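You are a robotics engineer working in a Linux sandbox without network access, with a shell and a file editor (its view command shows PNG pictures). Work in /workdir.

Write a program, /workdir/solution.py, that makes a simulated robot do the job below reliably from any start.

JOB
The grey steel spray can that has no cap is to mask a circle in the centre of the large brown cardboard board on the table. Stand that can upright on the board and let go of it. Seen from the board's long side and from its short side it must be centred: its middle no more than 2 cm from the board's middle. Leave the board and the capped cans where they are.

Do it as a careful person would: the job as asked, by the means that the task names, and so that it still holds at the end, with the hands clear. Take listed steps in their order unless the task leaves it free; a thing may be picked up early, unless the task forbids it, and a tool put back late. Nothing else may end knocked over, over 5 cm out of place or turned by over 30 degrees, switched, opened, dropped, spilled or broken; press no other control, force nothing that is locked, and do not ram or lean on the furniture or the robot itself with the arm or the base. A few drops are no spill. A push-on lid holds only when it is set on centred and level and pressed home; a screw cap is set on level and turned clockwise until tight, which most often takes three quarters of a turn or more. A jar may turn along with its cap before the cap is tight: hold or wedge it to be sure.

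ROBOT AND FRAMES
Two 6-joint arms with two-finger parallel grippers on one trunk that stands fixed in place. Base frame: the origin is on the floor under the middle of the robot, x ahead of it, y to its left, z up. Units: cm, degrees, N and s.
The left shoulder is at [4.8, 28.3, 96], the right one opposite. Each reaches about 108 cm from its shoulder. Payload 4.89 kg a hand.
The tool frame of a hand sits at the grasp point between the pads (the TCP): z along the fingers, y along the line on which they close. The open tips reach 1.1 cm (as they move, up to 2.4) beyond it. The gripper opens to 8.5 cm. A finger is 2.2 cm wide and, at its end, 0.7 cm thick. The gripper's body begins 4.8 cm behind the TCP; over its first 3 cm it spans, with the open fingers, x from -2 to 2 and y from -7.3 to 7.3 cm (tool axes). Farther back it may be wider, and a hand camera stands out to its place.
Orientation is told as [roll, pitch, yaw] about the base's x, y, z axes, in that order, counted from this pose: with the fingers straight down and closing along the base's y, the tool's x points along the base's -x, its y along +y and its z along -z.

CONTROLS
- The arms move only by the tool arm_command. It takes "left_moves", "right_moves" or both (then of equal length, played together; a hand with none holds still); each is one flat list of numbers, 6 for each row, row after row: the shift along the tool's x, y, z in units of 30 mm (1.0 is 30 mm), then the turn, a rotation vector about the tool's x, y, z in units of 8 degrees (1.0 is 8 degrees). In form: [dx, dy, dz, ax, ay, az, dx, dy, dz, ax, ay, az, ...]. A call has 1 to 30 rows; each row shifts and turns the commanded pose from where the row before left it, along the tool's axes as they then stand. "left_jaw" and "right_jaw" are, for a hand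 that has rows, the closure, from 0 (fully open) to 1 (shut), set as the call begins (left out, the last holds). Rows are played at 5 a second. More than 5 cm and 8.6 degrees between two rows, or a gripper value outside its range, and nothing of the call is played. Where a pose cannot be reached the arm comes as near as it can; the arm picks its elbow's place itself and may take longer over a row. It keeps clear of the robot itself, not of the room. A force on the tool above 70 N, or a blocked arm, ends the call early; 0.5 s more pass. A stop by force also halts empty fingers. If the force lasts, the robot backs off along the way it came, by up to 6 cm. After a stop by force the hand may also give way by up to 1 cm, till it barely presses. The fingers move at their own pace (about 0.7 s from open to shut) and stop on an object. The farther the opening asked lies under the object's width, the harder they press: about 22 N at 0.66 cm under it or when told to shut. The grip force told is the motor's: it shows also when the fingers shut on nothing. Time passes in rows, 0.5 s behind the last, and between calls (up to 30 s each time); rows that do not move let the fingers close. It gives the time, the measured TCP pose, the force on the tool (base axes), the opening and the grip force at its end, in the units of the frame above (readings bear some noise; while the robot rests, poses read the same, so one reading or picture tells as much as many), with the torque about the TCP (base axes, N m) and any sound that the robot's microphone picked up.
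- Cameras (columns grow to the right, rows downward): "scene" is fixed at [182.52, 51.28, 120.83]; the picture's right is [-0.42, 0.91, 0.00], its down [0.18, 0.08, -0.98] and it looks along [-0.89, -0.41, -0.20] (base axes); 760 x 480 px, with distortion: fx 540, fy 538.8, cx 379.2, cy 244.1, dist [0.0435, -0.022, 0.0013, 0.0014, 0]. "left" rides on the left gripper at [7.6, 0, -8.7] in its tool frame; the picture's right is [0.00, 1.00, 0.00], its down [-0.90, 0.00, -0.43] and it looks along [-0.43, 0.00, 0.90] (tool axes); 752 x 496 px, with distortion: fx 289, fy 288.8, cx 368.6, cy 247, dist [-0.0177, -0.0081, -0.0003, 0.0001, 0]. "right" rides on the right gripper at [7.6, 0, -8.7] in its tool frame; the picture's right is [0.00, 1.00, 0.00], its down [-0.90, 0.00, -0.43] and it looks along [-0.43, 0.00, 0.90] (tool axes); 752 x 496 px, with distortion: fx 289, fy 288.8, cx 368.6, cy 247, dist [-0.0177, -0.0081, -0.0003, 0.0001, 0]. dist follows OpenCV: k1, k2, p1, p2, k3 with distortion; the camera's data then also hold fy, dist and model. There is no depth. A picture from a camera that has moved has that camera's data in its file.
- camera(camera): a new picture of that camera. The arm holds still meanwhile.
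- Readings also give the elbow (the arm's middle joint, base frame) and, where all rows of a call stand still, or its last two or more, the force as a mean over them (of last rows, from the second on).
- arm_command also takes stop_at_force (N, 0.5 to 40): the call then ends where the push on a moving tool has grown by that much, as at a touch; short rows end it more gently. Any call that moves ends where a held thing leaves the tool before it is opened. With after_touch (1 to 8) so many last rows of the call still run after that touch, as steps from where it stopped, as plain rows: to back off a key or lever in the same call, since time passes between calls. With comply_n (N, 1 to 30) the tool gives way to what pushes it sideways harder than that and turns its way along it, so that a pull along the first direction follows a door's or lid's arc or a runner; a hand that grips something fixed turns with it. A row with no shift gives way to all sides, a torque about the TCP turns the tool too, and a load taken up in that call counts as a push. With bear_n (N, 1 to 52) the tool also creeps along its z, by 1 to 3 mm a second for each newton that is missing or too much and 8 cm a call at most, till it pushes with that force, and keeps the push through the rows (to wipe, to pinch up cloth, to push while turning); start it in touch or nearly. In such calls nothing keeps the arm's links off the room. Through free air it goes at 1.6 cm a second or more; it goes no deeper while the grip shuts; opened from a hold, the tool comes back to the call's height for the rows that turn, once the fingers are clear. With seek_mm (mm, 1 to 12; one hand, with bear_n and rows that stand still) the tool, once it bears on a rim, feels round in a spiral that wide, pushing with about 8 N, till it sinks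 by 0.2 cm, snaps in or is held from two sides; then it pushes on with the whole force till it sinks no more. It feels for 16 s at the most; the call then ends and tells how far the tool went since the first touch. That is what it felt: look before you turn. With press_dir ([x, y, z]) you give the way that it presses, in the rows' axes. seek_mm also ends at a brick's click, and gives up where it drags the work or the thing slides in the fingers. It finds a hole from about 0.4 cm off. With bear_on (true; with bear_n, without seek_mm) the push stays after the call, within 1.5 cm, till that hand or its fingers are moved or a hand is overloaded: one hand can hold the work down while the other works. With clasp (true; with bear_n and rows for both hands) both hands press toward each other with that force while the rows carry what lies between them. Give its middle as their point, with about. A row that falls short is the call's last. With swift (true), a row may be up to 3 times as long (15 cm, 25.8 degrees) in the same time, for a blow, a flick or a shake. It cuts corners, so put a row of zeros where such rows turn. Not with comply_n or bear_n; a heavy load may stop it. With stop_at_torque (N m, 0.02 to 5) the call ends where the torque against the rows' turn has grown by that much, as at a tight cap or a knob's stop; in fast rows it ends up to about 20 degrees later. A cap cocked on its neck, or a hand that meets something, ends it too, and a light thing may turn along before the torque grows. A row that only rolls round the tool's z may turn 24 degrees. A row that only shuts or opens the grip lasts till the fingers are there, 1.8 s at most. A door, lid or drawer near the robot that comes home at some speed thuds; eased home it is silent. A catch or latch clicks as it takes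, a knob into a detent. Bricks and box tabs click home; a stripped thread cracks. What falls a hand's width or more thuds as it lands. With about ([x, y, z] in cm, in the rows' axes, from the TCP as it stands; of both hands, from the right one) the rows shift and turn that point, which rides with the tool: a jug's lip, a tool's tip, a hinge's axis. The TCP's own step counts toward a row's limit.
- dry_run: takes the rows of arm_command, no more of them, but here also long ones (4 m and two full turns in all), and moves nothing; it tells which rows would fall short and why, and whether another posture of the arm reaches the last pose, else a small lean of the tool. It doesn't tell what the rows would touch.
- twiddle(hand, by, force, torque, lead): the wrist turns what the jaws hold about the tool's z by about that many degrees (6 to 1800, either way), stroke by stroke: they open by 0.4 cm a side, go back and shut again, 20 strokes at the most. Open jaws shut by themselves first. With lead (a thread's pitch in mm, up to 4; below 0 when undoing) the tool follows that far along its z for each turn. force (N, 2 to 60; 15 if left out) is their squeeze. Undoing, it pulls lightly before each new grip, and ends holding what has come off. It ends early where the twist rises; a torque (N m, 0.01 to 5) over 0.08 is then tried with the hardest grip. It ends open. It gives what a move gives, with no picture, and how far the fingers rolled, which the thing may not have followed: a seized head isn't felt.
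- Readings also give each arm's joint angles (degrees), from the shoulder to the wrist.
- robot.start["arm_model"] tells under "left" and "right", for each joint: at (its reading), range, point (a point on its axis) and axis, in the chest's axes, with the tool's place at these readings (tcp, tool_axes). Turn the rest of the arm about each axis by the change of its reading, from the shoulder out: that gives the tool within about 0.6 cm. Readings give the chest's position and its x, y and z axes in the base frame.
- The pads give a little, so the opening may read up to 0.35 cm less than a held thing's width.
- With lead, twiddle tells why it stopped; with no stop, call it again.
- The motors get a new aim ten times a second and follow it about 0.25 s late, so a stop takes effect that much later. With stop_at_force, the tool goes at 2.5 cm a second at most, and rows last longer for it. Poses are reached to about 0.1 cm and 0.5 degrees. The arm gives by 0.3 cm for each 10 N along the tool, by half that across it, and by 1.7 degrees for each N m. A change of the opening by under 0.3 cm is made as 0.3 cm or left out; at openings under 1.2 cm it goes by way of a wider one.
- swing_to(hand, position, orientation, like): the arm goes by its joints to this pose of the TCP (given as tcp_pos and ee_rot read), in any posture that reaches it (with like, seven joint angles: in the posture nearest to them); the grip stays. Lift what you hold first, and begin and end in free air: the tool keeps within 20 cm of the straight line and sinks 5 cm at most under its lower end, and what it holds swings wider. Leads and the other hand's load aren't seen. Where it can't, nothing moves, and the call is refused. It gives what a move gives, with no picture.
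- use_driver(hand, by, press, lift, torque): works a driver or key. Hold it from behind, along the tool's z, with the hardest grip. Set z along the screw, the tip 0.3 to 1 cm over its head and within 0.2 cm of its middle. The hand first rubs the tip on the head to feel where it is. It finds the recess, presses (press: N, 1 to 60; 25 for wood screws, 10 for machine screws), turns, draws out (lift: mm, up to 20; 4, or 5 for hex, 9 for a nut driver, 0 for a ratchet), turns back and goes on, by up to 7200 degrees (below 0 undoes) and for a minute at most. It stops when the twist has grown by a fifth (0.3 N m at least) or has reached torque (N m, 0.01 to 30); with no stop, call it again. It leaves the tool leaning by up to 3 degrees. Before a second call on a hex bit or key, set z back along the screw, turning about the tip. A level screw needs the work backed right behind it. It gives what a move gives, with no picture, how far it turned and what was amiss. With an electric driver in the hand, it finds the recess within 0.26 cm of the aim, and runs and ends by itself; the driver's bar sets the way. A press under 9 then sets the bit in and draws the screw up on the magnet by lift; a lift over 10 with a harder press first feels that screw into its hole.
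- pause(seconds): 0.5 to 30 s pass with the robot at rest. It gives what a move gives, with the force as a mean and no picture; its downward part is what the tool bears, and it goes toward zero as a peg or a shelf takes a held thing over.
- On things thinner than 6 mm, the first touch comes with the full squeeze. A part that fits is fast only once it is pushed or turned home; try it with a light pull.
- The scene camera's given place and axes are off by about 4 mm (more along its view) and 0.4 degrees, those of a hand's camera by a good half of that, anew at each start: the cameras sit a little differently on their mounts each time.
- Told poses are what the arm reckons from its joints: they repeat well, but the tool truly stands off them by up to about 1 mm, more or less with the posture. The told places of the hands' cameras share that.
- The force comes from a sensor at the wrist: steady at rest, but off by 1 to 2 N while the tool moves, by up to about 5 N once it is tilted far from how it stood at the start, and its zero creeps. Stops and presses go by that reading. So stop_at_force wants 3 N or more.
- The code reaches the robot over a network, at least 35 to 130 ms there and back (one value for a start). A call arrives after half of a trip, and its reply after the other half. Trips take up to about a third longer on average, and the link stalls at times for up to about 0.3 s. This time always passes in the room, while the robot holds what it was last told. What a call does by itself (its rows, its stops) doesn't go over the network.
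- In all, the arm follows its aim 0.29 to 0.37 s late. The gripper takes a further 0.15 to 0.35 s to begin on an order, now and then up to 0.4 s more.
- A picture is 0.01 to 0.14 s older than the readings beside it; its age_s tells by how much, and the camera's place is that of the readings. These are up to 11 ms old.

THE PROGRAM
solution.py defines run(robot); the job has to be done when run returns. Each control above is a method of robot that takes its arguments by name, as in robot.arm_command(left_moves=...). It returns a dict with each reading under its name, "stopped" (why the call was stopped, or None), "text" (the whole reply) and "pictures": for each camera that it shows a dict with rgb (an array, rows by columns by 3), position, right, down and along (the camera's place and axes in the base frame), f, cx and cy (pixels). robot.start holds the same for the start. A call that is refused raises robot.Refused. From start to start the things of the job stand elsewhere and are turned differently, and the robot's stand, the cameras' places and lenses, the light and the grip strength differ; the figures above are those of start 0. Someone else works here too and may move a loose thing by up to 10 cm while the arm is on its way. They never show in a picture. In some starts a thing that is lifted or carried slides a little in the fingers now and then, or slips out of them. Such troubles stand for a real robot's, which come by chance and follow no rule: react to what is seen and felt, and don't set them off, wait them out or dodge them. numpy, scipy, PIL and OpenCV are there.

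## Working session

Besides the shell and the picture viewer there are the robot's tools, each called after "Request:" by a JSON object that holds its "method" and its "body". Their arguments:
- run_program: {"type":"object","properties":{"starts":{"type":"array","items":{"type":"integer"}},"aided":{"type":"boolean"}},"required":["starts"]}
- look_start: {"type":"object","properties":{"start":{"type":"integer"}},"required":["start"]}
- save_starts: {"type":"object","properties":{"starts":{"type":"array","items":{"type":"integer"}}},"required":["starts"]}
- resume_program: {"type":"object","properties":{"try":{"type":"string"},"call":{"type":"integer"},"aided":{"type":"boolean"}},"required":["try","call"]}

Start 0 reads:
time: 0.0
left_tcp_pos: [50.3, 24.69, 118.66]
left_ee_rot: [0.0, 0.0, 0.0]
left_force: [0.0, 0.0, 0.0]
left_ft_torque: [0.0, 0.0, 0.0]
left_gripper_width: 8.53
left_grasp_force: 0.0
left_joint angles: [5.0, -4.5, 0.0, 87.8, 83.4, 90.0, 4.9]
left_elbow: [2.71, 41.58, 138.39]
right_tcp_pos: [38.49, -62.04, 110.48]
right_ee_rot: [-0.1, -0.1, -0.1]
right_force: [0.0, 0.0, 0.0]
right_ft_torque: [0.0, 0.0, 0.0]
right_gripper_width: 8.53
right_grasp_force: 0.0
right_joint angles: [-52.2, -18.5, 0.0, 110.9, 92.6, 90.0, -52.1]
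right_elbow: [-1.71, -30.88, 136.3]
chest position: [-0.0, -0.01, 95.99]
chest axes: [[1.0, -0.0002, 0.0], [0.0002, 1.0, 0.0], [0.0, 0.0, 1.0]]
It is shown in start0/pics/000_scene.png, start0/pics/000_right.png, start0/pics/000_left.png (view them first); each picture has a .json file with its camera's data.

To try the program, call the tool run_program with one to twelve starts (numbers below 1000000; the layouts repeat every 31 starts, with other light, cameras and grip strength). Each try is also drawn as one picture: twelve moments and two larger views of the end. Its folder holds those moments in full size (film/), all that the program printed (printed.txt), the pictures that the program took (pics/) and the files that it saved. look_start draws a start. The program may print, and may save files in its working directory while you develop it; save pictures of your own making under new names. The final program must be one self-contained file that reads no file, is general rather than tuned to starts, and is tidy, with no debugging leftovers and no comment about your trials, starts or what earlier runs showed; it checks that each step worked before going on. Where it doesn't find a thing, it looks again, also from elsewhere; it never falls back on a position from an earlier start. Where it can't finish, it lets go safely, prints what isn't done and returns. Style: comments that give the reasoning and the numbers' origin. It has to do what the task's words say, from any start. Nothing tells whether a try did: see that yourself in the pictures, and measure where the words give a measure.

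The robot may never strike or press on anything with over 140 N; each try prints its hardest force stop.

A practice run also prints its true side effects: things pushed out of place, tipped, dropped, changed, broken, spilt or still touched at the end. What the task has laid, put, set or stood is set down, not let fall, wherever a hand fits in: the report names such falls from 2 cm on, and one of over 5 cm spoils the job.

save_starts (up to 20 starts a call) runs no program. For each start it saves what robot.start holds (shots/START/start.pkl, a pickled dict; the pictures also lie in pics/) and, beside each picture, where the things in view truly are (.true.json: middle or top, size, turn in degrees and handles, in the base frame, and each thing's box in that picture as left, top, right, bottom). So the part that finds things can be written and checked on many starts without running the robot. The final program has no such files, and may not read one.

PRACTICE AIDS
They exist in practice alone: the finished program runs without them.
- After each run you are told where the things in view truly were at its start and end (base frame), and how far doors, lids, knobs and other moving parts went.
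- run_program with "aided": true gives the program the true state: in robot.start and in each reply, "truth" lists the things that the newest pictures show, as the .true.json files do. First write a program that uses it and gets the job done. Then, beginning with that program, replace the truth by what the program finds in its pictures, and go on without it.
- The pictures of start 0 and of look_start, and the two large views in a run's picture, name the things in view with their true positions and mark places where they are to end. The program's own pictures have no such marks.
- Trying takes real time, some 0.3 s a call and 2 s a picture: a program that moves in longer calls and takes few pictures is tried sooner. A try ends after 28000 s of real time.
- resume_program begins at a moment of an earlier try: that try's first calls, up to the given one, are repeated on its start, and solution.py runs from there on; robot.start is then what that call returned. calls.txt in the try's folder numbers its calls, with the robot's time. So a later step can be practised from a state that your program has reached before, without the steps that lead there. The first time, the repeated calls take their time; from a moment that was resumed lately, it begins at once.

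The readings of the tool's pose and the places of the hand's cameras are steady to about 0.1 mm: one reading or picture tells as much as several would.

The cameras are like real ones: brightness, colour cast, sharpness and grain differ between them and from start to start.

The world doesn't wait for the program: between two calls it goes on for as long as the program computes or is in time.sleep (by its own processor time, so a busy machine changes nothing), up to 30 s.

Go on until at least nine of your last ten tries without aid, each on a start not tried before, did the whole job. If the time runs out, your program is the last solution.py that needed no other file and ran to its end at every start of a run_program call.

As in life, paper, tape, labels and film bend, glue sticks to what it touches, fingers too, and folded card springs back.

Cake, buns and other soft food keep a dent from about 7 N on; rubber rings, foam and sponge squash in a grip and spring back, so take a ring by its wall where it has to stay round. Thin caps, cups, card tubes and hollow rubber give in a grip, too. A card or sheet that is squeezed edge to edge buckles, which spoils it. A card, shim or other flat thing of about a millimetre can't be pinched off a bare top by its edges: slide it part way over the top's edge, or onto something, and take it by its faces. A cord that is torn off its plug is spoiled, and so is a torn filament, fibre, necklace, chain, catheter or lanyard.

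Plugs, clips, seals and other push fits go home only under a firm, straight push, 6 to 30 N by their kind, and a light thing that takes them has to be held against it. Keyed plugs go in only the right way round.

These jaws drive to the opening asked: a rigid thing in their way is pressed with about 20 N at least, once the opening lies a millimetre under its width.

```bash
cd /workdir; ls -laR . | head -50; cat start0/pics/*.json
```

```text
.:
total 16
drwxr-xr-x  4 agent agent 4096 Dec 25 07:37 .
drwxr-xr-x 22 root  root  4096 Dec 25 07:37 ..
drwxr-xr-x  2 agent agent 4096 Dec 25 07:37 pics
drwxr-xr-x  3 agent agent 4096 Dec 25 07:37 start0

./pics:
total 8
drwxr-xr-x 2 agent agent 4096 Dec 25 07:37 .
drwxr-xr-x 4 agent agent 4096 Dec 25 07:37 ..

./start0:
total 12
drwxr-xr-x 3 agent agent 4096 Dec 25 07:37 .
drwxr-xr-x 4 agent agent 4096 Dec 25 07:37 ..
drwxr-xr-x 2 agent agent 4096 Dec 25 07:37 pics

./start0/pics:
total 1264
drwxr-xr-x 2 agent agent   4096 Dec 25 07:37 .
drwxr-xr-x 3 agent agent   4096 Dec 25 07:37 ..
-rw-r--r-- 1 agent agent    272 Jan  1  1970 000_left.json
-rw-r--r-- 1 agent agent 395286 Jan  1  1970 000_left.png
-rw-r--r-- 1 agent agent    276 Jan  1  1970 000_right.json
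-rw-r--r-- 1 agent agent 388634 Jan  1  1970 000_right.png
-rw-r--r-- 1 agent agent    273 Jan  1  1970 000_scene.json
-rw-r--r-- 1 agent agent 485092 Jan  1  1970 000_scene.png
{"position": [42.77, 24.71, 127.39], "right": [0.0017, 1.0, 0.0003], "down": [0.9024, -0.0016, 0.431], "along": [0.431, -0.0006, -0.9024], "f": 289.0, "cx": 368.6, "cy": 247.0, "fy": 288.8, "dist": [-0.0177, -0.0081, -0.0003, 0.0001, 0], "model": "radial", "age_s": 0.027}{"position": [30.78, -62.02, 119.16], "right": [0.0029, 1.0, -0.0015], "down": [0.9016, -0.0019, 0.4326], "along": [0.4325, -0.0026, -0.9016], "f": 289.0, "cx": 368.6, "cy": 247.0, "fy": 288.8, "dist": [-0.0177, -0.0081, -0.0003, 0.0001, 0], "model": "radial", "age_s": 0.035}{"position": [182.52, 51.28, 120.83], "right": [-0.4184, 0.9083, 0.0], "down": [0.1841, 0.0848, -0.9792], "along": [-0.8894, -0.4097, -0.2027], "f": 540.0, "cx": 379.2, "cy": 244.1, "fy": 538.8, "dist": [0.0435, -0.022, 0.0013, 0.0014, 0], "model": "radial", "age_s": 0.03}
```

View /workdir/start0/pics/000_scene.png

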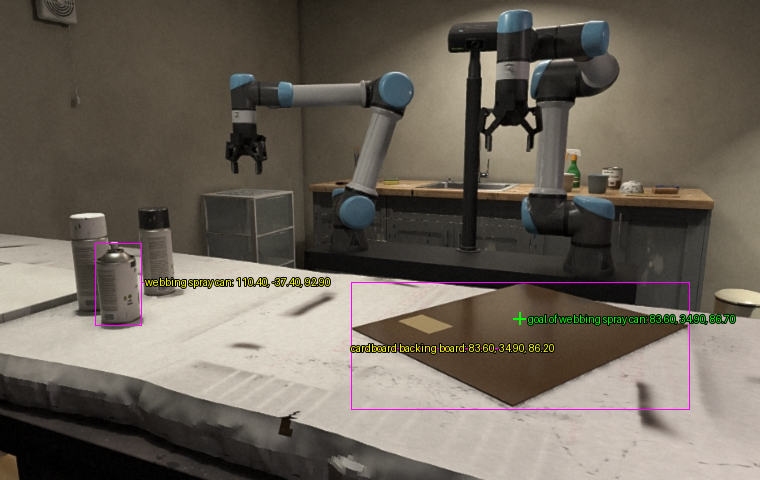

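View /workdir/start0/pics/000_right.png

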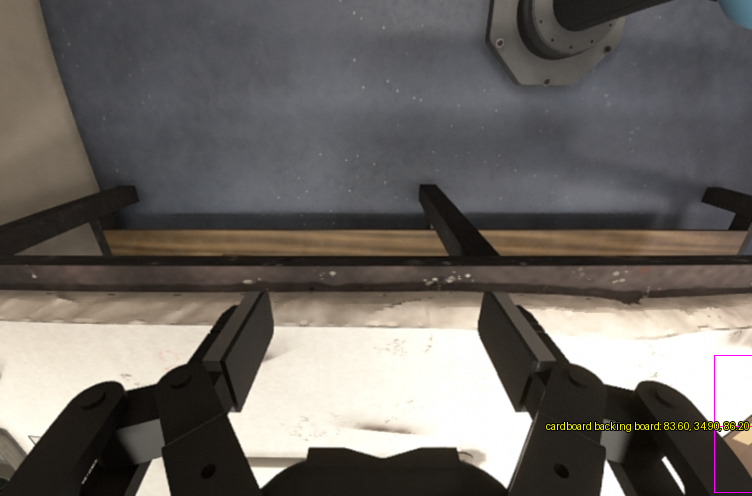

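View /workdir/start0/pics/000_left.png

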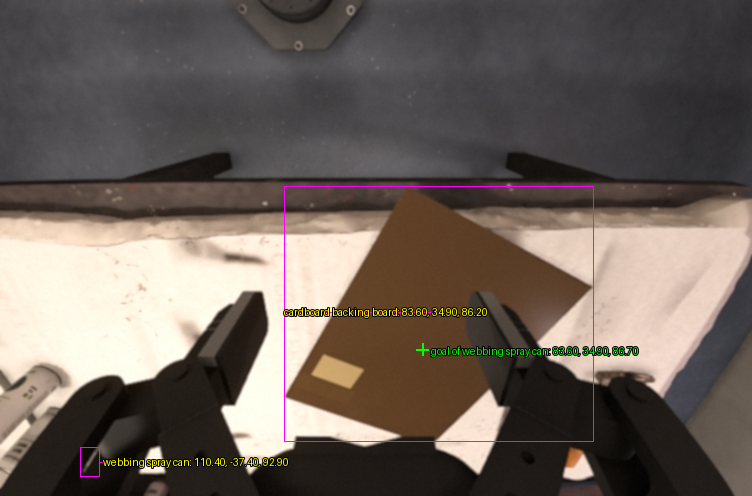

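Request:
{"method": "save_starts", "body": {"starts": [0,1,2,3,4,5,6,7,8,9,10,11,12,13,14,15,16,17,18,19]}}

```text
shots/0: start.pkl, pics/000_scene.true.json, pics/000_right.true.json, pics/000_left.true.json
shots/1: start.pkl, pics/000_scene.true.json, pics/000_right.true.json, pics/000_left.true.json
shots/2: start.pkl, pics/000_scene.true.json, pics/000_right.true.json, pics/000_left.true.json
shots/3: start.pkl, pics/000_scene.true.json, pics/000_right.true.json, pics/000_left.true.json
shots/4: start.pkl, pics/000_scene.true.json, pics/000_right.true.json, pics/000_left.true.json
shots/5: start.pkl, pics/000_scene.true.json, pics/000_right.true.json, pics/000_left.true.json
shots/6: start.pkl, pics/000_scene.true.json, pics/000_right.true.json, pics/000_left.true.json
shots/7: start.pkl, pics/000_scene.true.json, pics/000_right.true.json, pics/000_left.true.json
shots/8: start.pkl, pics/000_scene.true.json, pics/000_right.true.json, pics/000_left.true.json
shots/9: start.pkl, pics/000_scene.true.json, pics/000_right.true.json, pics/000_left.true.json
shots/10: start.pkl, pics/000_scene.true.json, pics/000_right.true.json, pics/000_left.true.json
shots/11: start.pkl, pics/000_scene.true.json, pics/000_right.true.json, pics/000_left.true.json
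shots/12: start.pkl, pics/000_scene.true.json, pics/000_right.true.json, pics/000_left.true.json
shots/13: start.pkl, pics/000_scene.true.json, pics/000_right.true.json, pics/000_left.true.json
shots/14: start.pkl, pics/000_scene.true.json, pics/000_right.true.json, pics/000_left.true.json
shots/15: start.pkl, pics/000_scene.true.json, pics/000_right.true.json, pics/000_left.true.json
shots/16: start.pkl, pics/000_scene.true.json, pics/000_right.true.json, pics/000_left.true.json
shots/17: start.pkl, pics/000_scene.true.json, pics/000_right.true.json, pics/000_left.true.json
shots/18: start.pkl, pics/000_scene.true.json, pics/000_right.true.json, pics/000_left.true.json
shots/19: start.pkl, pics/000_scene.true.json, pics/000_right.true.json, pics/000_left.true.json
```

```bash
cd /workdir; nproc; free -g; python3 -c "import cv2,scipy,numpy,sys;print(cv2.__version__,scipy.__version__,numpy.__version__,sys.version)"; pip list 2>/dev/null | head -50
```

```text
2
               total        used        free      shared  buff/cache   available
Mem:               3           0           3           0           0           3
Swap:              0           0           0
4.12.0 1.16.1 2.3.5 3.13.15 (main, Aug  5 2026, 12:25:43) [GCC 15.3.0]
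```

```bash
cd /workdir; ls shots/0 shots/0/pics; cat shots/0/pics/*.true.json; python3 -c "
import pickle
s=pickle.load(open('shots/0/start.pkl','rb'))
for k,v in s.items():
    if k=='pictures':
        for c,p in v.items(): print(c,{a:(b if a!='rgb' else b.shape) for a,b in p.items()})
    else: print(k,repr(v))
"
```

```text
shots/0:
pics
start.pkl

shots/0/pics:
000_left.json
000_left.png
000_left.true.json
000_right.json
000_right.png
000_right.true.json
000_scene.json
000_scene.png
000_scene.true.json
{"time_s": 0.0, "things": [{"name": "webbing spray can", "centre": [110.4, -37.4, 92.9], "size": [6.9, 6.9, 13.8], "yaw": -124.0, "tilt": 0, "foot_top_z": [86.0, 99.8], "box": [80, 447, 99, 476]}, {"name": "cardboard backing board", "centre": [83.6, 34.9, 86.2], "size": [50.6, 37.0, 0.4], "yaw": -28.0, "tilt": 0, "foot_top_z": [86.0, 86.4], "box": [284, 186, 593, 441]}]}{"time_s": 0.0, "things": [{"name": "webbing spray can", "centre": [110.4, -37.4, 92.9], "size": [6.9, 6.9, 13.8], "yaw": -124.0, "tilt": 0, "foot_top_z": [86.0, 99.8]}, {"name": "cardboard backing board", "centre": [83.6, 34.9, 86.2], "size": [50.6, 37.0, 0.4], "yaw": -28.0, "tilt": 0, "foot_top_z": [86.0, 86.4], "box": [714, 355, 810, 492]}]}{"time_s": 0.0, "things": [{"name": "webbing spray can", "centre": [110.4, -37.4, 92.9], "size": [6.9, 6.9, 13.8], "yaw": -124.0, "tilt": 0, "foot_top_z": [86.0, 99.8], "box": [95, 243, 141, 325]}, {"name": "cardboard backing board", "centre": [83.6, 34.9, 86.2], "size": [50.6, 37.0, 0.4], "yaw": -28.0, "tilt": 0, "foot_top_z": [86.0, 86.4], "box": [351, 282, 689, 409]}]}stopped None
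text 'time: 0.0\nleft_tcp_pos: [50.3, 24.69, 118.66]\nleft_ee_rot: [0.0, 0.0, 0.0]\nleft_force: [0.0, 0.0, 0.0]\nleft_ft_torque: [0.0, 0.0, 0.0]\nleft_gripper_width: 8.53\nleft_grasp_force: 0.0\nleft_joint angles: [5.0, -4.5, 0.0, 87.8, 83.4, 90.0, 4.9]\nleft_elbow: [2.71, 41.58, 138.39]\nright_tcp_pos: [38.49, -62.04, 110.48]\nright_ee_rot: [-0.1, -0.1, -0.1]\nright_force: [0.0, 0.0, 0.0]\nright_ft_torque: [0.0, 0.0, 0.0]\nright_gripper_width: 8.53\nright_grasp_force: 0.0\nright_joint angles: [-52.2, -18.5, 0.0, 110.9, 92.6, 90.0, -52.1]\nright_elbow: [-1.71, -30.88, 136.3]\nchest position: [-0.0, -0.01, 95.99]\nchest axes: [[1.0, -0.0002, 0.0], [0.0002, 1.0, 0.0], [0.0, 0.0, 1.0]]'
time 0.0
left_tcp_pos [50.3, 24.69, 118.66]
left_ee_rot [0.0, 0.0, 0.0]
left_force [0.0, 0.0, 0.0]
left_ft_torque [0.0, 0.0, 0.0]
left_gripper_width 8.53
left_grasp_force 0.0
left_joint angles [5.0, -4.5, 0.0, 87.8, 83.4, 90.0, 4.9]
left_elbow [2.71, 41.58, 138.39]
right_tcp_pos [38.49, -62.04, 110.48]
right_ee_rot [-0.1, -0.1, -0.1]
right_force [0.0, 0.0, 0.0]
right_ft_torque [0.0, 0.0, 0.0]
right_gripper_width 8.53
right_grasp_force 0.0
right_joint angles [-52.2, -18.5, 0.0, 110.9, 92.6, 90.0, -52.1]
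right_elbow [-1.71, -30.88, 136.3]
chest position [-0.0, -0.01, 95.99]
chest axes [[1.0, -0.0002, 0.0], [0.0002, 1.0, 0.0], [0.0, 0.0, 1.0]]
scene {'position': array([182.52,  51.28, 120.83]), 'right': array([-0.4184,  0.9083,  0.    ]), 'down': array([ 0.1841,  0.0848, -0.9792]), 'along': array([-0.8894, -0.4097, -0.2027]), 'f': 540.0, 'cx': 379.2, 'cy': 244.1, 'fy': 538.8, 'dist': array([ 0.0435, -0.022 ,  0.0013,  0.0014,  0.    ]), 'model': 'radial', 'age_s': 0.03, 'rgb': (480, 760, 3)}
right {'position': array([ 30.78, -62.02, 119.16]), 'right': array([ 0.0029,  1.    , -0.0015]), 'down': array([ 0.9016, -0.0019,  0.4326]), 'along': array([ 0.4325, -0.0026, -0.9016]), 'f': 289.0, 'cx': 368.6, 'cy': 247.0, 'fy': 288.8, 'dist': array([-0.0177, -0.0081, -0.0003,  0.0001,  0.    ]), 'model': 'radial', 'age_s': 0.035, 'rgb': (496, 752, 3)}
left {'position': array([ 42.77,  24.71, 127.39]), 'right': array([1.7e-03, 1.0e+00, 3.0e-04]), 'down': array([ 0.9024, -0.0016,  0.431 ]), 'along': array([ 4.310e-01, -6.000e-04, -9.024e-01]), 'f': 289.0, 'cx': 368.6, 'cy': 247.0, 'fy': 288.8, 'dist': array([-0.0177, -0.0081, -0.0003,  0.0001,  0.    ]), 'model': 'radial', 'age_s': 0.027, 'rgb': (496, 752, 3)}
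arm_model {'left': {'at': [4.95, -4.46, 0.0, 87.84, 83.37, 89.99, 4.93], 'range': [[-170.0, 170.0], [-95.0, 112.0], [0.0, 0.0], [2.0, 164.0], [-66.0, 273.0], [-170.0, 170.0], [-175.0, 175.0]], 'point': [[6.0, 42.0, 0.0], [4.81, 28.25, 0.0], [4.81, 28.25, 0.0], [2.65, 41.59, 42.37], [41.44, 38.23, 46.89], [40.34, 25.57, 46.89], [50.3, 24.71, 36.89]], 'axis': [[0.0, 0.0, -1.0], [0.0864, 0.9963, 0.0], [0.0, 0.0, 0.0], [0.0864, 0.9963, 0.0], [-0.0864, -0.9963, 0.0], [0.9963, -0.0864, -0.0002], [0.0002, 0.0001, 1.0]], 'slides': [False, False, False, False, False, False, False], 'tcp': [50.3, 24.71, 22.68], 'tool_axes': [[-1.0, 0.0004, 0.0002], [0.0004, 1.0, -0.0001], [-0.0002, -0.0001, -1.0]]}, 'right': {'at': [-52.18, -18.49, 0.0, 110.92, 92.58, 89.99, -52.09], 'range': [[-170.0, 170.0], [-95.0, 112.0], [0.0, 0.0], [2.0, 164.0], [-66.0, 273.0], [-170.0, 170.0], [-175.0, 175.0]], 'point': [[6.0, -42.0, 0.0], [16.9, -33.54, 0.0], [16.9, -33.54, 0.0], [-1.71, -30.92, 40.31], [22.3, -61.86, 38.65], [32.34, -54.07, 38.65], [38.48, -61.99, 28.67]], 'axis': [[0.0, 0.0, 1.0], [0.7899, 0.6132, 0.0], [0.0, 0.0, 0.0], [0.7899, 0.6132, 0.0], [-0.7899, -0.6132, 0.0], [-0.6132, 0.7899, -0.0026], [0.0017, -0.002, -1.0]], 'slides': [False, False, False, False, False, False, False], 'tcp': [38.51, -62.02, 14.47], 'tool_axes': [[-1.0, 0.0017, -0.0017], [0.0017, 1.0, -0.002], [0.0017, -0.002, -1.0]]}}
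```

Request:
{"method": "save_starts", "body": {"starts": [20,21,22,23,24,25,26,27,28,29,30,31,32,33,34,35,36,37,38,39]}}

```text
shots/20: start.pkl, pics/000_scene.true.json, pics/000_right.true.json, pics/000_left.true.json
shots/21: start.pkl, pics/000_scene.true.json, pics/000_right.true.json, pics/000_left.true.json
shots/22: start.pkl, pics/000_scene.true.json, pics/000_right.true.json, pics/000_left.true.json
shots/23: start.pkl, pics/000_scene.true.json, pics/000_right.true.json, pics/000_left.true.json
shots/24: start.pkl, pics/000_scene.true.json, pics/000_right.true.json, pics/000_left.true.json
shots/25: start.pkl, pics/000_scene.true.json, pics/000_right.true.json, pics/000_left.true.json
shots/26: start.pkl, pics/000_scene.true.json, pics/000_right.true.json, pics/000_left.true.json
shots/27: start.pkl, pics/000_scene.true.json, pics/000_right.true.json, pics/000_left.true.json
shots/28: start.pkl, pics/000_scene.true.json, pics/000_right.true.json, pics/000_left.true.json
shots/29: start.pkl, pics/000_scene.true.json, pics/000_right.true.json, pics/000_left.true.json
shots/30: start.pkl, pics/000_scene.true.json, pics/000_right.true.json, pics/000_left.true.json
shots/31: start.pkl, pics/000_scene.true.json, pics/000_right.true.json, pics/000_left.true.json
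shots/32: start.pkl, pics/000_scene.true.json, pics/000_right.true.json, pics/000_left.true.json
shots/33: start.pkl, pics/000_scene.true.json, pics/000_right.true.json, pics/000_left.true.json
shots/34: start.pkl, pics/000_scene.true.json, pics/000_right.true.json, pics/000_left.true.json
shots/35: start.pkl, pics/000_scene.true.json, pics/000_right.true.json, pics/000_left.true.json
shots/36: start.pkl, pics/000_scene.true.json, pics/000_right.true.json, pics/000_left.true.json
shots/37: start.pkl, pics/000_scene.true.json, pics/000_right.true.json, pics/000_left.true.json
shots/38: start.pkl, pics/000_scene.true.json, pics/000_right.true.json, pics/000_left.true.json
shots/39: start.pkl, pics/000_scene.true.json, pics/000_right.true.json, pics/000_left.true.json
```

```bash
cd /workdir; cat > summ.py <<'E'
import pickle,json,sys,numpy as np,os
for i in sorted(int(x) for x in os.listdir('shots')):
    s=pickle.load(open(f'shots/{i}/start.pkl','rb'))
    T={}
    for c in ['left','right','scene']:
        for t in json.load(open(f'shots/{i}/pics/000_{c}.true.json'))['things']: T[t['name']]=t
    print(i,[(t['name'][:4],t['centre'],t['size'],t['yaw']) for t in T.values()],s['left_tcp_pos'],s['right_tcp_pos'],s['pictures']['scene']['position'],s['chest position'])
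E
python3 summ.py
```

```text
0 [('webb', [110.4, -37.4, 92.9], [6.9, 6.9, 13.8], -124.0), ('card', [83.6, 34.9, 86.2], [50.6, 37.0, 0.4], -28.0)] [50.3, 24.69, 118.66] [38.49, -62.04, 110.48] [182.52  51.28 120.83] [-0.0, -0.01, 95.99]Traceback (most recent call last):
  File "/workdir/summ.py", line 7, in <module>
    print(i,[(t['name'][:4],t['centre'],t['size'],t['yaw']) for t in T.values()],s['left_tcp_pos'],s['right_tcp_pos'],s['pictures']['scene']['position'],s['chest position'])
                                        ~^^^^^^^^
KeyError: 'size'
```

```bash
cd /workdir; cat shots/1/pics/*.true.json; sed -i "s/t\['size'\],t\['yaw'\]/t.get('size'),t.get('yaw')/; s/t\['centre'\]/t.get('centre')/" summ.py; python3 summ.py
```

```text
{"time_s": 0.0, "things": [{"name": "webbing spray can", "centre": [82.5, -37.5, 92.9], "size": [6.9, 6.9, 13.8], "yaw": -34.0, "tilt": 0, "foot_top_z": [86.0, 99.8], "box": [-79, 289, 4, 395]}, {"name": "cardboard backing board", "centre": [82.3, 26.5, 86.2], "size": [50.6, 37.0, 0.4], "yaw": 177.0, "tilt": 0, "foot_top_z": [86.0, 86.4], "box": [260, 101, 629, 438]}, {"name": "spray nozzle", "centre": [82.5, -37.5, 100.8], "moves": "slides", "axis": [0.0, 0.0, -1.0], "now": -0.0, "shut_open": [0.0, 0.3]}, {"name": "spray can cap", "centre": [93.5, -35.0, 103.4], "size": [6.4, 6.2, 4.2], "yaw": -80.0, "tilt": 0, "foot_top_z": [101.3, 105.5], "box": [-53, 436, -27, 482]}, {"name": "black spray can", "centre": [93.5, -35.0, 94.3], "size": [6.6, 6.6, 16.7], "yaw": -80.0, "tilt": 0, "foot_top_z": [86.0, 102.7], "box": [-74, 341, 57, 489]}]}{"time_s": 0.0, "things": [{"name": "webbing spray can", "centre": [82.5, -37.5, 92.9], "size": [6.9, 6.9, 13.8], "yaw": -34.0, "tilt": 0, "foot_top_z": [86.0, 99.8], "box": [295, 326, 355, 436]}, {"name":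 "cardboard backing board", "centre": [82.3, 26.5, 86.2], "size": [50.6, 37.0, 0.4], "yaw": 177.0, "tilt": 0, "foot_top_z": [86.0, 86.4], "box": [586, 179, 816, 438]}, {"name": "spray nozzle", "centre": [82.5, -37.5, 100.8], "moves": "slides", "axis": [0.0, 0.0, -1.0], "now": -0.0, "shut_open": [0.0, 0.3], "box": [313, 425, 327, 438]}, {"name": "spray can cap", "centre": [93.5, -35.0, 103.4], "size": [6.4, 6.2, 4.2], "yaw": -80.0, "tilt": 0, "foot_top_z": [101.3, 105.5]}, {"name": "black spray can", "centre": [93.5, -35.0, 94.3], "size": [6.6, 6.6, 16.7], "yaw": -80.0, "tilt": 0, "foot_top_z": [86.0, 102.7], "box": [326, 376, 370, 447]}]}{"time_s": 0.0, "things": [{"name": "webbing spray can", "centre": [82.5, -37.5, 92.9], "size": [6.9, 6.9, 13.8], "yaw": -34.0, "tilt": 0, "foot_top_z": [86.0, 99.8], "box": [107, 212, 153, 291]}, {"name": "cardboard backing board", "centre": [82.3, 26.5, 86.2], "size": [50.6, 37.0, 0.4], "yaw": 177.0, "tilt": 0, "foot_top_z": [86.0, 86.4], "box": [203, 287, 632, 492]}, {"name": "spray nozzle", "centre": [82.5, -37.5, 100.8], "moves": "slides", "axis": [0.0, 0.0, -1.0], "now": -0.0, "shut_open": [0.0, 0.3], "box": [122, 204, 130, 213]}, {"name": "spray can cap", "centre": [93.5, -35.0, 103.4], "size": [6.4, 6.2, 4.2], "yaw": -80.0, "tilt": 0, "foot_top_z": [101.3, 105.5], "box": [55, 189, 100, 221]}, {"name": "black spray can", "centre": [93.5, -35.0, 94.3], "size": [6.6, 6.6, 16.7], "yaw": -80.0, "tilt": 0, "foot_top_z": [86.0, 102.7], "box": [56, 216, 110, 311]}]}0 [('webb', [110.4, -37.4, 92.9], [6.9, 6.9, 13.8], -124.0), ('card', [83.6, 34.9, 86.2], [50.6, 37.0, 0.4], -28.0)] [50.3, 24.69, 118.66] [38.49, -62.04, 110.48] [182.52  51.28 120.83] [-0.0, -0.01, 95.99]
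1 [('webb', [82.5, -37.5, 92.9], [6.9, 6.9, 13.8], -34.0), ('card', [82.3, 26.5, 86.2], [50.6, 37.0, 0.4], 177.0), ('spra', [82.5, -37.5, 100.8], None, None), ('spra', [93.5, -35.0, 103.4], [6.4, 6.2, 4.2], -80.0), ('blac', [93.5, -35.0, 94.3], [6.6, 6.6, 16.7], -80.0)] [64.3, 20.0, 108.68] [56.05, -31.57, 112.66] [156.99  62.66 122.74] [0.0, 0.0, 96.01]
2 [('webb', [76.2, -42.3, 92.9], [6.9, 6.9, 13.8], 82.0), ('card', [101.0, 13.2, 86.2], [50.6, 37.0, 0.4], -107.0), ('spra', [76.2, -42.3, 100.8], None, None), ('spra', [98.5, -45.0, 103.4], [6.4, 6.2, 4.2], -80.0), ('blac', [98.5, -45.0, 94.3], [6.6, 6.6, 16.7], -80.0)] [54.61, 12.61, 110.17] [63.35, -33.55, 109.81] [157.97 -65.1  133.03] [-0.0, 0.02, 96.01]
3 [('webb', [79.3, -25.7, 92.9], [6.9, 6.9, 13.8], 162.0), ('card', [102.9, 24.2, 86.2], [50.6, 37.0, 0.4], -22.0), ('spra', [79.3, -25.7, 100.8], None, None), ('spra', [98.5, -35.0, 103.4], [6.4, 6.2, 4.2], -80.0)] [57.04, 24.06, 115.66] [57.97, -24.15, 117.58] [ 93.24 -84.03 134.86] [-0.0, 0.01, 96.01]
4 [('webb', [84.7, -27.6, 92.9], [6.9, 6.9, 13.8], 72.0), ('card', [102.0, 12.1, 86.2], [50.6, 37.0, 0.4], 48.0), ('spra', [84.7, -27.6, 100.8], None, None), ('spra', [93.5, -40.0, 103.4], [6.4, 6.2, 4.2], -80.0), ('blac', [93.5, -40.0, 94.3], [6.6, 6.6, 16.7], -80.0)] [52.61, 19.3, 118.21] [54.53, -28.27, 109.55] [154.22  78.   119.03] [-0.02, -0.01, 96.0]
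5 [('webb', [71.7, -18.2, 92.9], [6.9, 6.9, 13.8], 36.0), ('card', [97.5, 19.7, 86.2], [50.6, 37.0, 0.4], -133.0), ('spra', [71.7, -18.2, 100.8], None, None)] [51.85, 21.14, 112.13] [52.55, -19.42, 111.62] [102.67 -82.1  117.77] [0.01, -0.02, 96.0]
6 [('webb', [107.2, -22.9, 92.9], [6.9, 6.9, 13.8], -172.0), ('card', [92.4, 13.4, 86.2], [50.6, 37.0, 0.4], -34.0), ('spra', [93.5, -45.0, 103.4], [6.4, 6.2, 4.2], -80.0), ('blac', [93.5, -45.0, 94.3], [6.6, 6.6, 16.7], -80.0)] [51.86, 21.29, 113.78] [63.33, -32.86, 113.99] [165.86  48.66 133.04] [0.02, -0.0, 95.99]
7 [('webb', [88.9, -16.7, 92.9], [6.9, 6.9, 13.8], -65.0), ('card', [98.5, 30.9, 86.2], [50.6, 37.0, 0.4], -174.0)] [48.13, 28.75, 109.4] [40.45, -58.94, 110.1] [ 96.56 141.31 140.78] [-0.02, -0.02, 95.99]
8 [('webb', [77.3, -9.1, 92.9], [6.9, 6.9, 13.8], -37.0), ('card', [101.8, 17.6, 86.2], [50.6, 37.0, 0.4], 174.0), ('spra', [77.3, -9.1, 100.8], None, None)] [50.02, 25.3, 114.38] [53.51, -16.63, 114.69] [154.81 -45.14 134.79] [0.01, -0.0, 95.98]
9 [('webb', [68.3, -36.7, 92.9], [6.9, 6.9, 13.8], -139.0), ('card', [94.2, 8.4, 86.2], [50.6, 37.0, 0.4], 130.0), ('spra', [68.3, -36.7, 100.8], None, None)] [46.97, 6.63, 113.42] [45.28, -33.04, 118.05] [ 81.6   91.63 133.81] [0.01, -0.02, 96.0]
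10 [('webb', [103.3, -21.5, 92.9], [6.9, 6.9, 13.8], 154.0), ('card', [77.4, 14.1, 86.2], [50.6, 37.0, 0.4], 78.0), ('spra', [102.0, -43.5, 103.4], [6.4, 6.2, 4.2], -105.0), ('blac', [88.5, -40.0, 94.3], [6.6, 6.6, 16.7], -80.0), ('spra', [103.3, -21.5, 100.8], None, None), ('whit', [102.0, -43.5, 94.3], [6.6, 6.6, 16.7], -105.0)] [51.17, 22.83, 115.24] [62.48, -28.55, 109.0] [164.21  31.11 129.78] [0.01, -0.01, 96.0]
11 [('webb', [94.1, -8.3, 92.9], [6.9, 6.9, 13.8], 121.0), ('card', [89.7, 23.7, 86.2], [50.6, 37.0, 0.4], 173.0)] [56.23, 25.34, 116.9] [52.16, -20.46, 115.78] [100.57 100.   129.14] [-0.01, 0.0, 96.0]
12 [('webb', [79.8, -15.5, 92.9], [6.9, 6.9, 13.8], -13.0), ('card', [78.6, 32.5, 86.2], [50.6, 37.0, 0.4], -89.0), ('spra', [79.8, -15.5, 100.8], None, None)] [53.64, 35.98, 111.37] [53.88, -15.42, 117.7] [119.4   90.89 136.39] [-0.0, -0.0, 95.99]
13 [('webb', [101.8, -15.0, 92.9], [6.9, 6.9, 13.8], 88.0), ('card', [94.9, 17.9, 86.2], [50.6, 37.0, 0.4], 23.0)] [57.36, 21.57, 109.35] [53.34, -17.17, 118.28] [128.64 -69.18 127.22] [-0.0, 0.01, 95.98]
14 [('webb', [70.0, -3.3, 92.9], [6.9, 6.9, 13.8], 114.0), ('card', [90.0, 35.6, 86.2], [50.6, 37.0, 0.4], -20.0), ('spra', [70.0, -3.3, 100.8], None, None), ('spra', [88.5, -35.0, 103.4], [6.4, 6.2, 4.2], -80.0)] [57.48, 43.56, 113.25] [54.85, -11.55, 114.8] [117.47 -60.09 131.8 ] [0.0, 0.01, 95.99]
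15 [('webb', [73.2, -35.4, 92.9], [6.9, 6.9, 13.8], 88.0), ('card', [84.7, 29.7, 86.2], [50.6, 37.0, 0.4], -60.0), ('spra', [73.2, -35.4, 100.8], None, None), ('spra', [88.5, -35.0, 103.4], [6.4, 6.2, 4.2], -80.0), ('blac', [88.5, -35.0, 94.3], [6.6, 6.6, 16.7], -80.0)] [52.93, 18.45, 110.07] [56.91, -29.84, 118.71] [ 97.44 106.05 139.53] [-0.0, -0.01, 96.01]
16 [('webb', [97.1, -20.7, 92.9], [6.9, 6.9, 13.8], -163.0), ('card', [90.4, 22.9, 86.2], [50.6, 37.0, 0.4], -130.0), ('spra', [97.1, -20.7, 100.8], None, None)] [49.6, 26.04, 115.13] [53.44, -16.94, 108.77] [133.88 -62.04 130.75] [-0.0, -0.0, 96.02]
17 [('webb', [93.0, -21.4, 92.9], [6.9, 6.9, 13.8], 87.0), ('card', [105.9, 15.7, 86.2], [50.6, 37.0, 0.4], 78.0), ('spra', [88.5, -40.0, 103.4], [6.4, 6.2, 4.2], -80.0), ('blac', [88.5, -40.0, 94.3], [6.6, 6.6, 16.7], -80.0), ('spra', [93.0, -21.4, 100.8], None, None)] [51.7, 21.77, 118.42] [57.11, -30.77, 109.22] [126.22 -77.41 130.49] [-0.0, 0.0, 96.02]
18 [('webb', [89.1, -19.4, 92.9], [6.9, 6.9, 13.8], 11.0), ('card', [84.6, 18.5, 86.2], [50.6, 37.0, 0.4], -83.0), ('spra', [89.1, -19.4, 100.8], None, None)] [53.15, 17.85, 115.76] [51.7, -21.63, 109.5] [120.58 -64.33 119.91] [0.02, -0.0, 95.99]
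19 [('webb', [82.3, -17.5, 92.9], [6.9, 6.9, 13.8], 174.0), ('card', [100.0, 36.3, 86.2], [50.6, 37.0, 0.4], 2.0), ('spra', [82.3, -17.5, 100.8], None, None), ('spra', [88.5, -40.0, 103.4], [6.4, 6.2, 4.2], -80.0), ('blac', [88.5, -40.0, 94.3], [6.6, 6.6, 16.7], -80.0)] [60.59, 39.53, 110.65] [62.31, -16.67, 109.45] [114.56 -69.1  140.85] [0.03, 0.0, 96.01]
20 [('webb', [71.2, -32.2, 92.9], [6.9, 6.9, 13.8], -39.0), ('card', [105.7, 30.2, 86.2], [50.6, 37.0, 0.4], 97.0), ('spra', [71.2, -32.2, 100.8], None, None), ('spra', [93.5, -40.0, 103.4], [6.4, 6.2, 4.2], -80.0), ('blac', [93.5, -40.0, 94.3], [6.6, 6.6, 16.7], -80.0)] [53.38, 17.18, 119.1] [58.28, -32.05, 108.6] [118.27 108.1  121.48] [-0.0, -0.0, 96.0]
21 [('webb', [79.4, -16.9, 92.9], [6.9, 6.9, 13.8], -52.0), ('card', [101.7, 20.9, 86.2], [50.6, 37.0, 0.4], 66.0), ('spra', [79.4, -16.9, 100.8], None, None), ('spra', [102.0, -43.5, 103.4], [6.4, 6.2, 4.2], -105.0), ('blac', [88.5, -40.0, 94.3], [6.6, 6.6, 16.7], -80.0)] [50.56, 24.19, 117.87] [62.24, -24.38, 109.57] [171.13 110.82 124.67] [0.02, 0.01, 96.01]
22 [('webb', [81.4, -6.8, 92.9], [6.9, 6.9, 13.8], 21.0), ('card', [105.2, 33.6, 86.2], [50.6, 37.0, 0.4], -41.0), ('spra', [81.4, -6.8, 100.8], None, None)] [48.91, 34.34, 109.04] [53.33, -17.24, 118.67] [162.1   98.72 118.5 ] [0.0, 0.0, 95.99]
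23 [('webb', [74.7, -35.8, 92.9], [6.9, 6.9, 13.8], -35.0), ('card', [111.0, 28.5, 86.2], [50.6, 37.0, 0.4], -14.0), ('spra', [74.7, -35.8, 100.8], None, None)] [51.52, 22.09, 117.95] [55.85, -28.02, 116.61] [167.96  73.01 143.34] [-0.0, 0.01, 96.01]
24 [('webb', [84.7, -13.0, 92.9], [6.9, 6.9, 13.8], -122.0), ('card', [87.1, 25.3, 86.2], [50.6, 37.0, 0.4], 104.0)] [56.81, 25.35, 113.57] [38.58, -59.73, 116.99] [123.13  91.93 144.11] [0.01, -0.01, 95.99]
25 [('webb', [77.0, -31.4, 92.9], [6.9, 6.9, 13.8], -169.0), ('card', [105.3, 15.9, 86.2], [50.6, 37.0, 0.4], -59.0), ('spra', [77.0, -31.4, 100.8], None, None), ('spra', [98.5, -40.0, 103.4], [6.4, 6.2, 4.2], -80.0), ('blac', [98.5, -40.0, 94.3], [6.6, 6.6, 16.7], -80.0)] [46.04, 11.47, 117.29] [61.66, -34.07, 113.01] [163.94 102.57 157.03] [-0.01, 0.01, 96.02]
26 [('webb', [70.3, -26.5, 92.9], [6.9, 6.9, 13.8], 86.0), ('card', [87.7, 30.5, 86.2], [50.6, 37.0, 0.4], -90.0), ('spra', [70.3, -26.5, 100.8], None, None)] [53.05, 18.09, 116.2] [53.04, -18.18, 117.55] [ 10.72  81.48 122.58] [-0.0, -0.01, 96.0]
27 [('webb', [89.1, -25.8, 92.9], [6.9, 6.9, 13.8], -153.0), ('card', [91.4, 20.8, 86.2], [50.6, 37.0, 0.4], -30.0), ('spra', [88.5, -40.0, 103.4], [6.4, 6.2, 4.2], -80.0), ('spra', [89.1, -25.8, 100.8], None, None)] [53.31, 17.48, 116.64] [48.48, -28.07, 118.98] [147.62 127.28 125.5 ] [-0.01, -0.02, 96.0]
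28 [('webb', [71.3, -24.7, 92.9], [6.9, 6.9, 13.8], 21.0), ('card', [88.9, 30.6, 86.2], [50.6, 37.0, 0.4], 47.0), ('spra', [71.3, -24.7, 100.8], None, None), ('spra', [88.5, -35.0, 103.4], [6.4, 6.2, 4.2], -80.0), ('blac', [88.5, -35.0, 94.3], [6.6, 6.6, 16.7], -80.0)] [49.1, 27.11, 112.92] [53.29, -17.25, 110.78] [ 76.58 115.95 123.03] [0.01, -0.02, 96.0]
29 [('webb', [76.6, -33.4, 92.9], [6.9, 6.9, 13.8], 28.0), ('card', [100.4, 24.4, 86.2], [50.6, 37.0, 0.4], 173.0), ('spra', [76.6, -33.4, 100.8], None, None), ('spra', [93.5, -40.0, 103.4], [6.4, 6.2, 4.2], -80.0), ('blac', [93.5, -40.0, 94.3], [6.6, 6.6, 16.7], -80.0)] [52.06, 21.0, 118.63] [57.97, -21.78, 114.01] [123.93  87.56 142.09] [-0.02, 0.01, 96.0]
30 [('webb', [65.9, -27.6, 92.9], [6.9, 6.9, 13.8], 157.0), ('card', [78.1, 1.0, 86.2], [50.6, 37.0, 0.4], -170.0), ('spra', [65.9, -27.6, 100.8], None, None), ('spra', [88.5, -45.0, 103.4], [6.4, 6.2, 4.2], -80.0), ('blac', [88.5, -45.0, 94.3], [6.6, 6.6, 16.7], -80.0)] [54.32, 13.91, 112.49] [50.93, -36.82, 111.99] [144.15  37.09 128.79] [-0.01, -0.0, 95.99]
31 [('webb', [110.4, -37.4, 92.9], [6.9, 6.9, 13.8], -124.0), ('card', [83.6, 34.9, 86.2], [50.6, 37.0, 0.4], -28.0)] [53.5, 16.67, 112.14] [38.63, -61.9, 111.25] [180.88 -36.9  146.35] [0.0, -0.0, 96.0]
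32 [('webb', [82.5, -37.5, 92.9], [6.9, 6.9, 13.8], -34.0), ('card', [82.3, 26.5, 86.2], [50.6, 37.0, 0.4], 177.0), ('spra', [82.5, -37.5, 100.8], None, None)] [53.82, 15.57, 117.88] [51.86, -21.25, 118.0] [144.61  73.47 123.41] [0.01, 0.01, 96.0]
33 [('webb', [76.2, -42.3, 92.9], [6.9, 6.9, 13.8], 82.0), ('card', [101.0, 13.2, 86.2], [50.6, 37.0, 0.4], -107.0), ('spra', [76.2, -42.3, 100.8], None, None)] [46.79, 7.55, 118.53] [55.58, -28.08, 111.31] [107.56 -89.13 139.12] [-0.02, -0.0, 96.0]
34 [('webb', [79.3, -25.7, 92.9], [6.9, 6.9, 13.8], 162.0), ('card', [102.9, 24.2, 86.2], [50.6, 37.0, 0.4], -22.0)] [53.18, 17.87, 119.25] [38.83, -61.79, 111.63] [126.67 104.11 124.89] [0.0, -0.0, 95.99]
35 [('webb', [84.7, -27.6, 92.9], [6.9, 6.9, 13.8], 72.0), ('card', [102.0, 12.1, 86.2], [50.6, 37.0, 0.4], 48.0), ('spra', [84.7, -27.6, 100.8], None, None), ('spra', [93.5, -40.0, 103.4], [6.4, 6.2, 4.2], -80.0)] [63.37, 22.47, 110.07] [57.16, -24.18, 117.03] [163.62  67.84 123.87] [0.01, -0.01, 96.02]
36 [('webb', [71.7, -18.2, 92.9], [6.9, 6.9, 13.8], 36.0), ('card', [97.5, 19.7, 86.2], [50.6, 37.0, 0.4], -133.0), ('spra', [71.7, -18.2, 100.8], None, None)] [52.34, 19.98, 113.25] [51.63, -21.94, 109.88] [ 84.68 110.09 123.08] [0.01, 0.01, 96.01]
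37 [('webb', [107.2, -22.9, 92.9], [6.9, 6.9, 13.8], -172.0), ('card', [92.4, 13.4, 86.2], [50.6, 37.0, 0.4], -34.0), ('spra', [93.5, -45.0, 103.4], [6.4, 6.2, 4.2], -80.0), ('blac', [93.5, -45.0, 94.3], [6.6, 6.6, 16.7], -80.0)] [56.93, 18.18, 114.03] [59.2, -35.63, 115.49] [167.2   58.44 124.34] [0.02, -0.0, 96.0]
38 [('webb', [88.9, -16.7, 92.9], [6.9, 6.9, 13.8], -65.0), ('card', [98.5, 30.9, 86.2], [50.6, 37.0, 0.4], -174.0)] [61.93, 35.7, 111.31] [39.91, -59.09, 111.56] [ 190.65 -101.93  139.96] [-0.0, 0.01, 96.0]
39 [('webb', [77.3, -9.1, 92.9], [6.9, 6.9, 13.8], -37.0), ('card', [101.8, 17.6, 86.2], [50.6, 37.0, 0.4], 174.0), ('spra', [77.3, -9.1, 100.8], None, None)] [55.64, 30.15, 117.11] [51.91, -21.14, 119.22] [122.43  94.8  132.37] [0.01, 0.01, 96.0]
```

```bash
cd /workdir; mkdir -p tmp; cat > mont.py <<'E'
import sys,cv2,numpy as np
def mont(files,out,cols=3,scale=0.66,labels=None):
    ims=[]
    for k,f in enumerate(files):
        im=cv2.imread(f) if isinstance(f,str) else f
        im=cv2.resize(im,(int(760*scale),int(496*scale)),interpolation=cv2.INTER_AREA)
        cv2.putText(im,labels[k] if labels else str(k),(5,18),0,0.6,(0,255,255),2)
        ims.append(im)
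    while len(ims)%cols: ims.append(np.zeros_like(ims[0]))
    cv2.imwrite(out,np.vstack([np.hstack(ims[i:i+cols]) for i in range(0,len(ims),cols)]))
if __name__=='__main__':
    cam=sys.argv[1]; a=int(sys.argv[2]); b=int(sys.argv[3])
    mont([f'shots/{i}/pics/000_{cam}.png' for i in range(a,b)],sys.argv[4],cols=4,scale=0.62,labels=[str(i) for i in range(a,b)])
E
python3 mont.py scene 0 16 tmp/a.png; python3 mont.py scene 16 32 tmp/b.png
```

```text
(no output)
```

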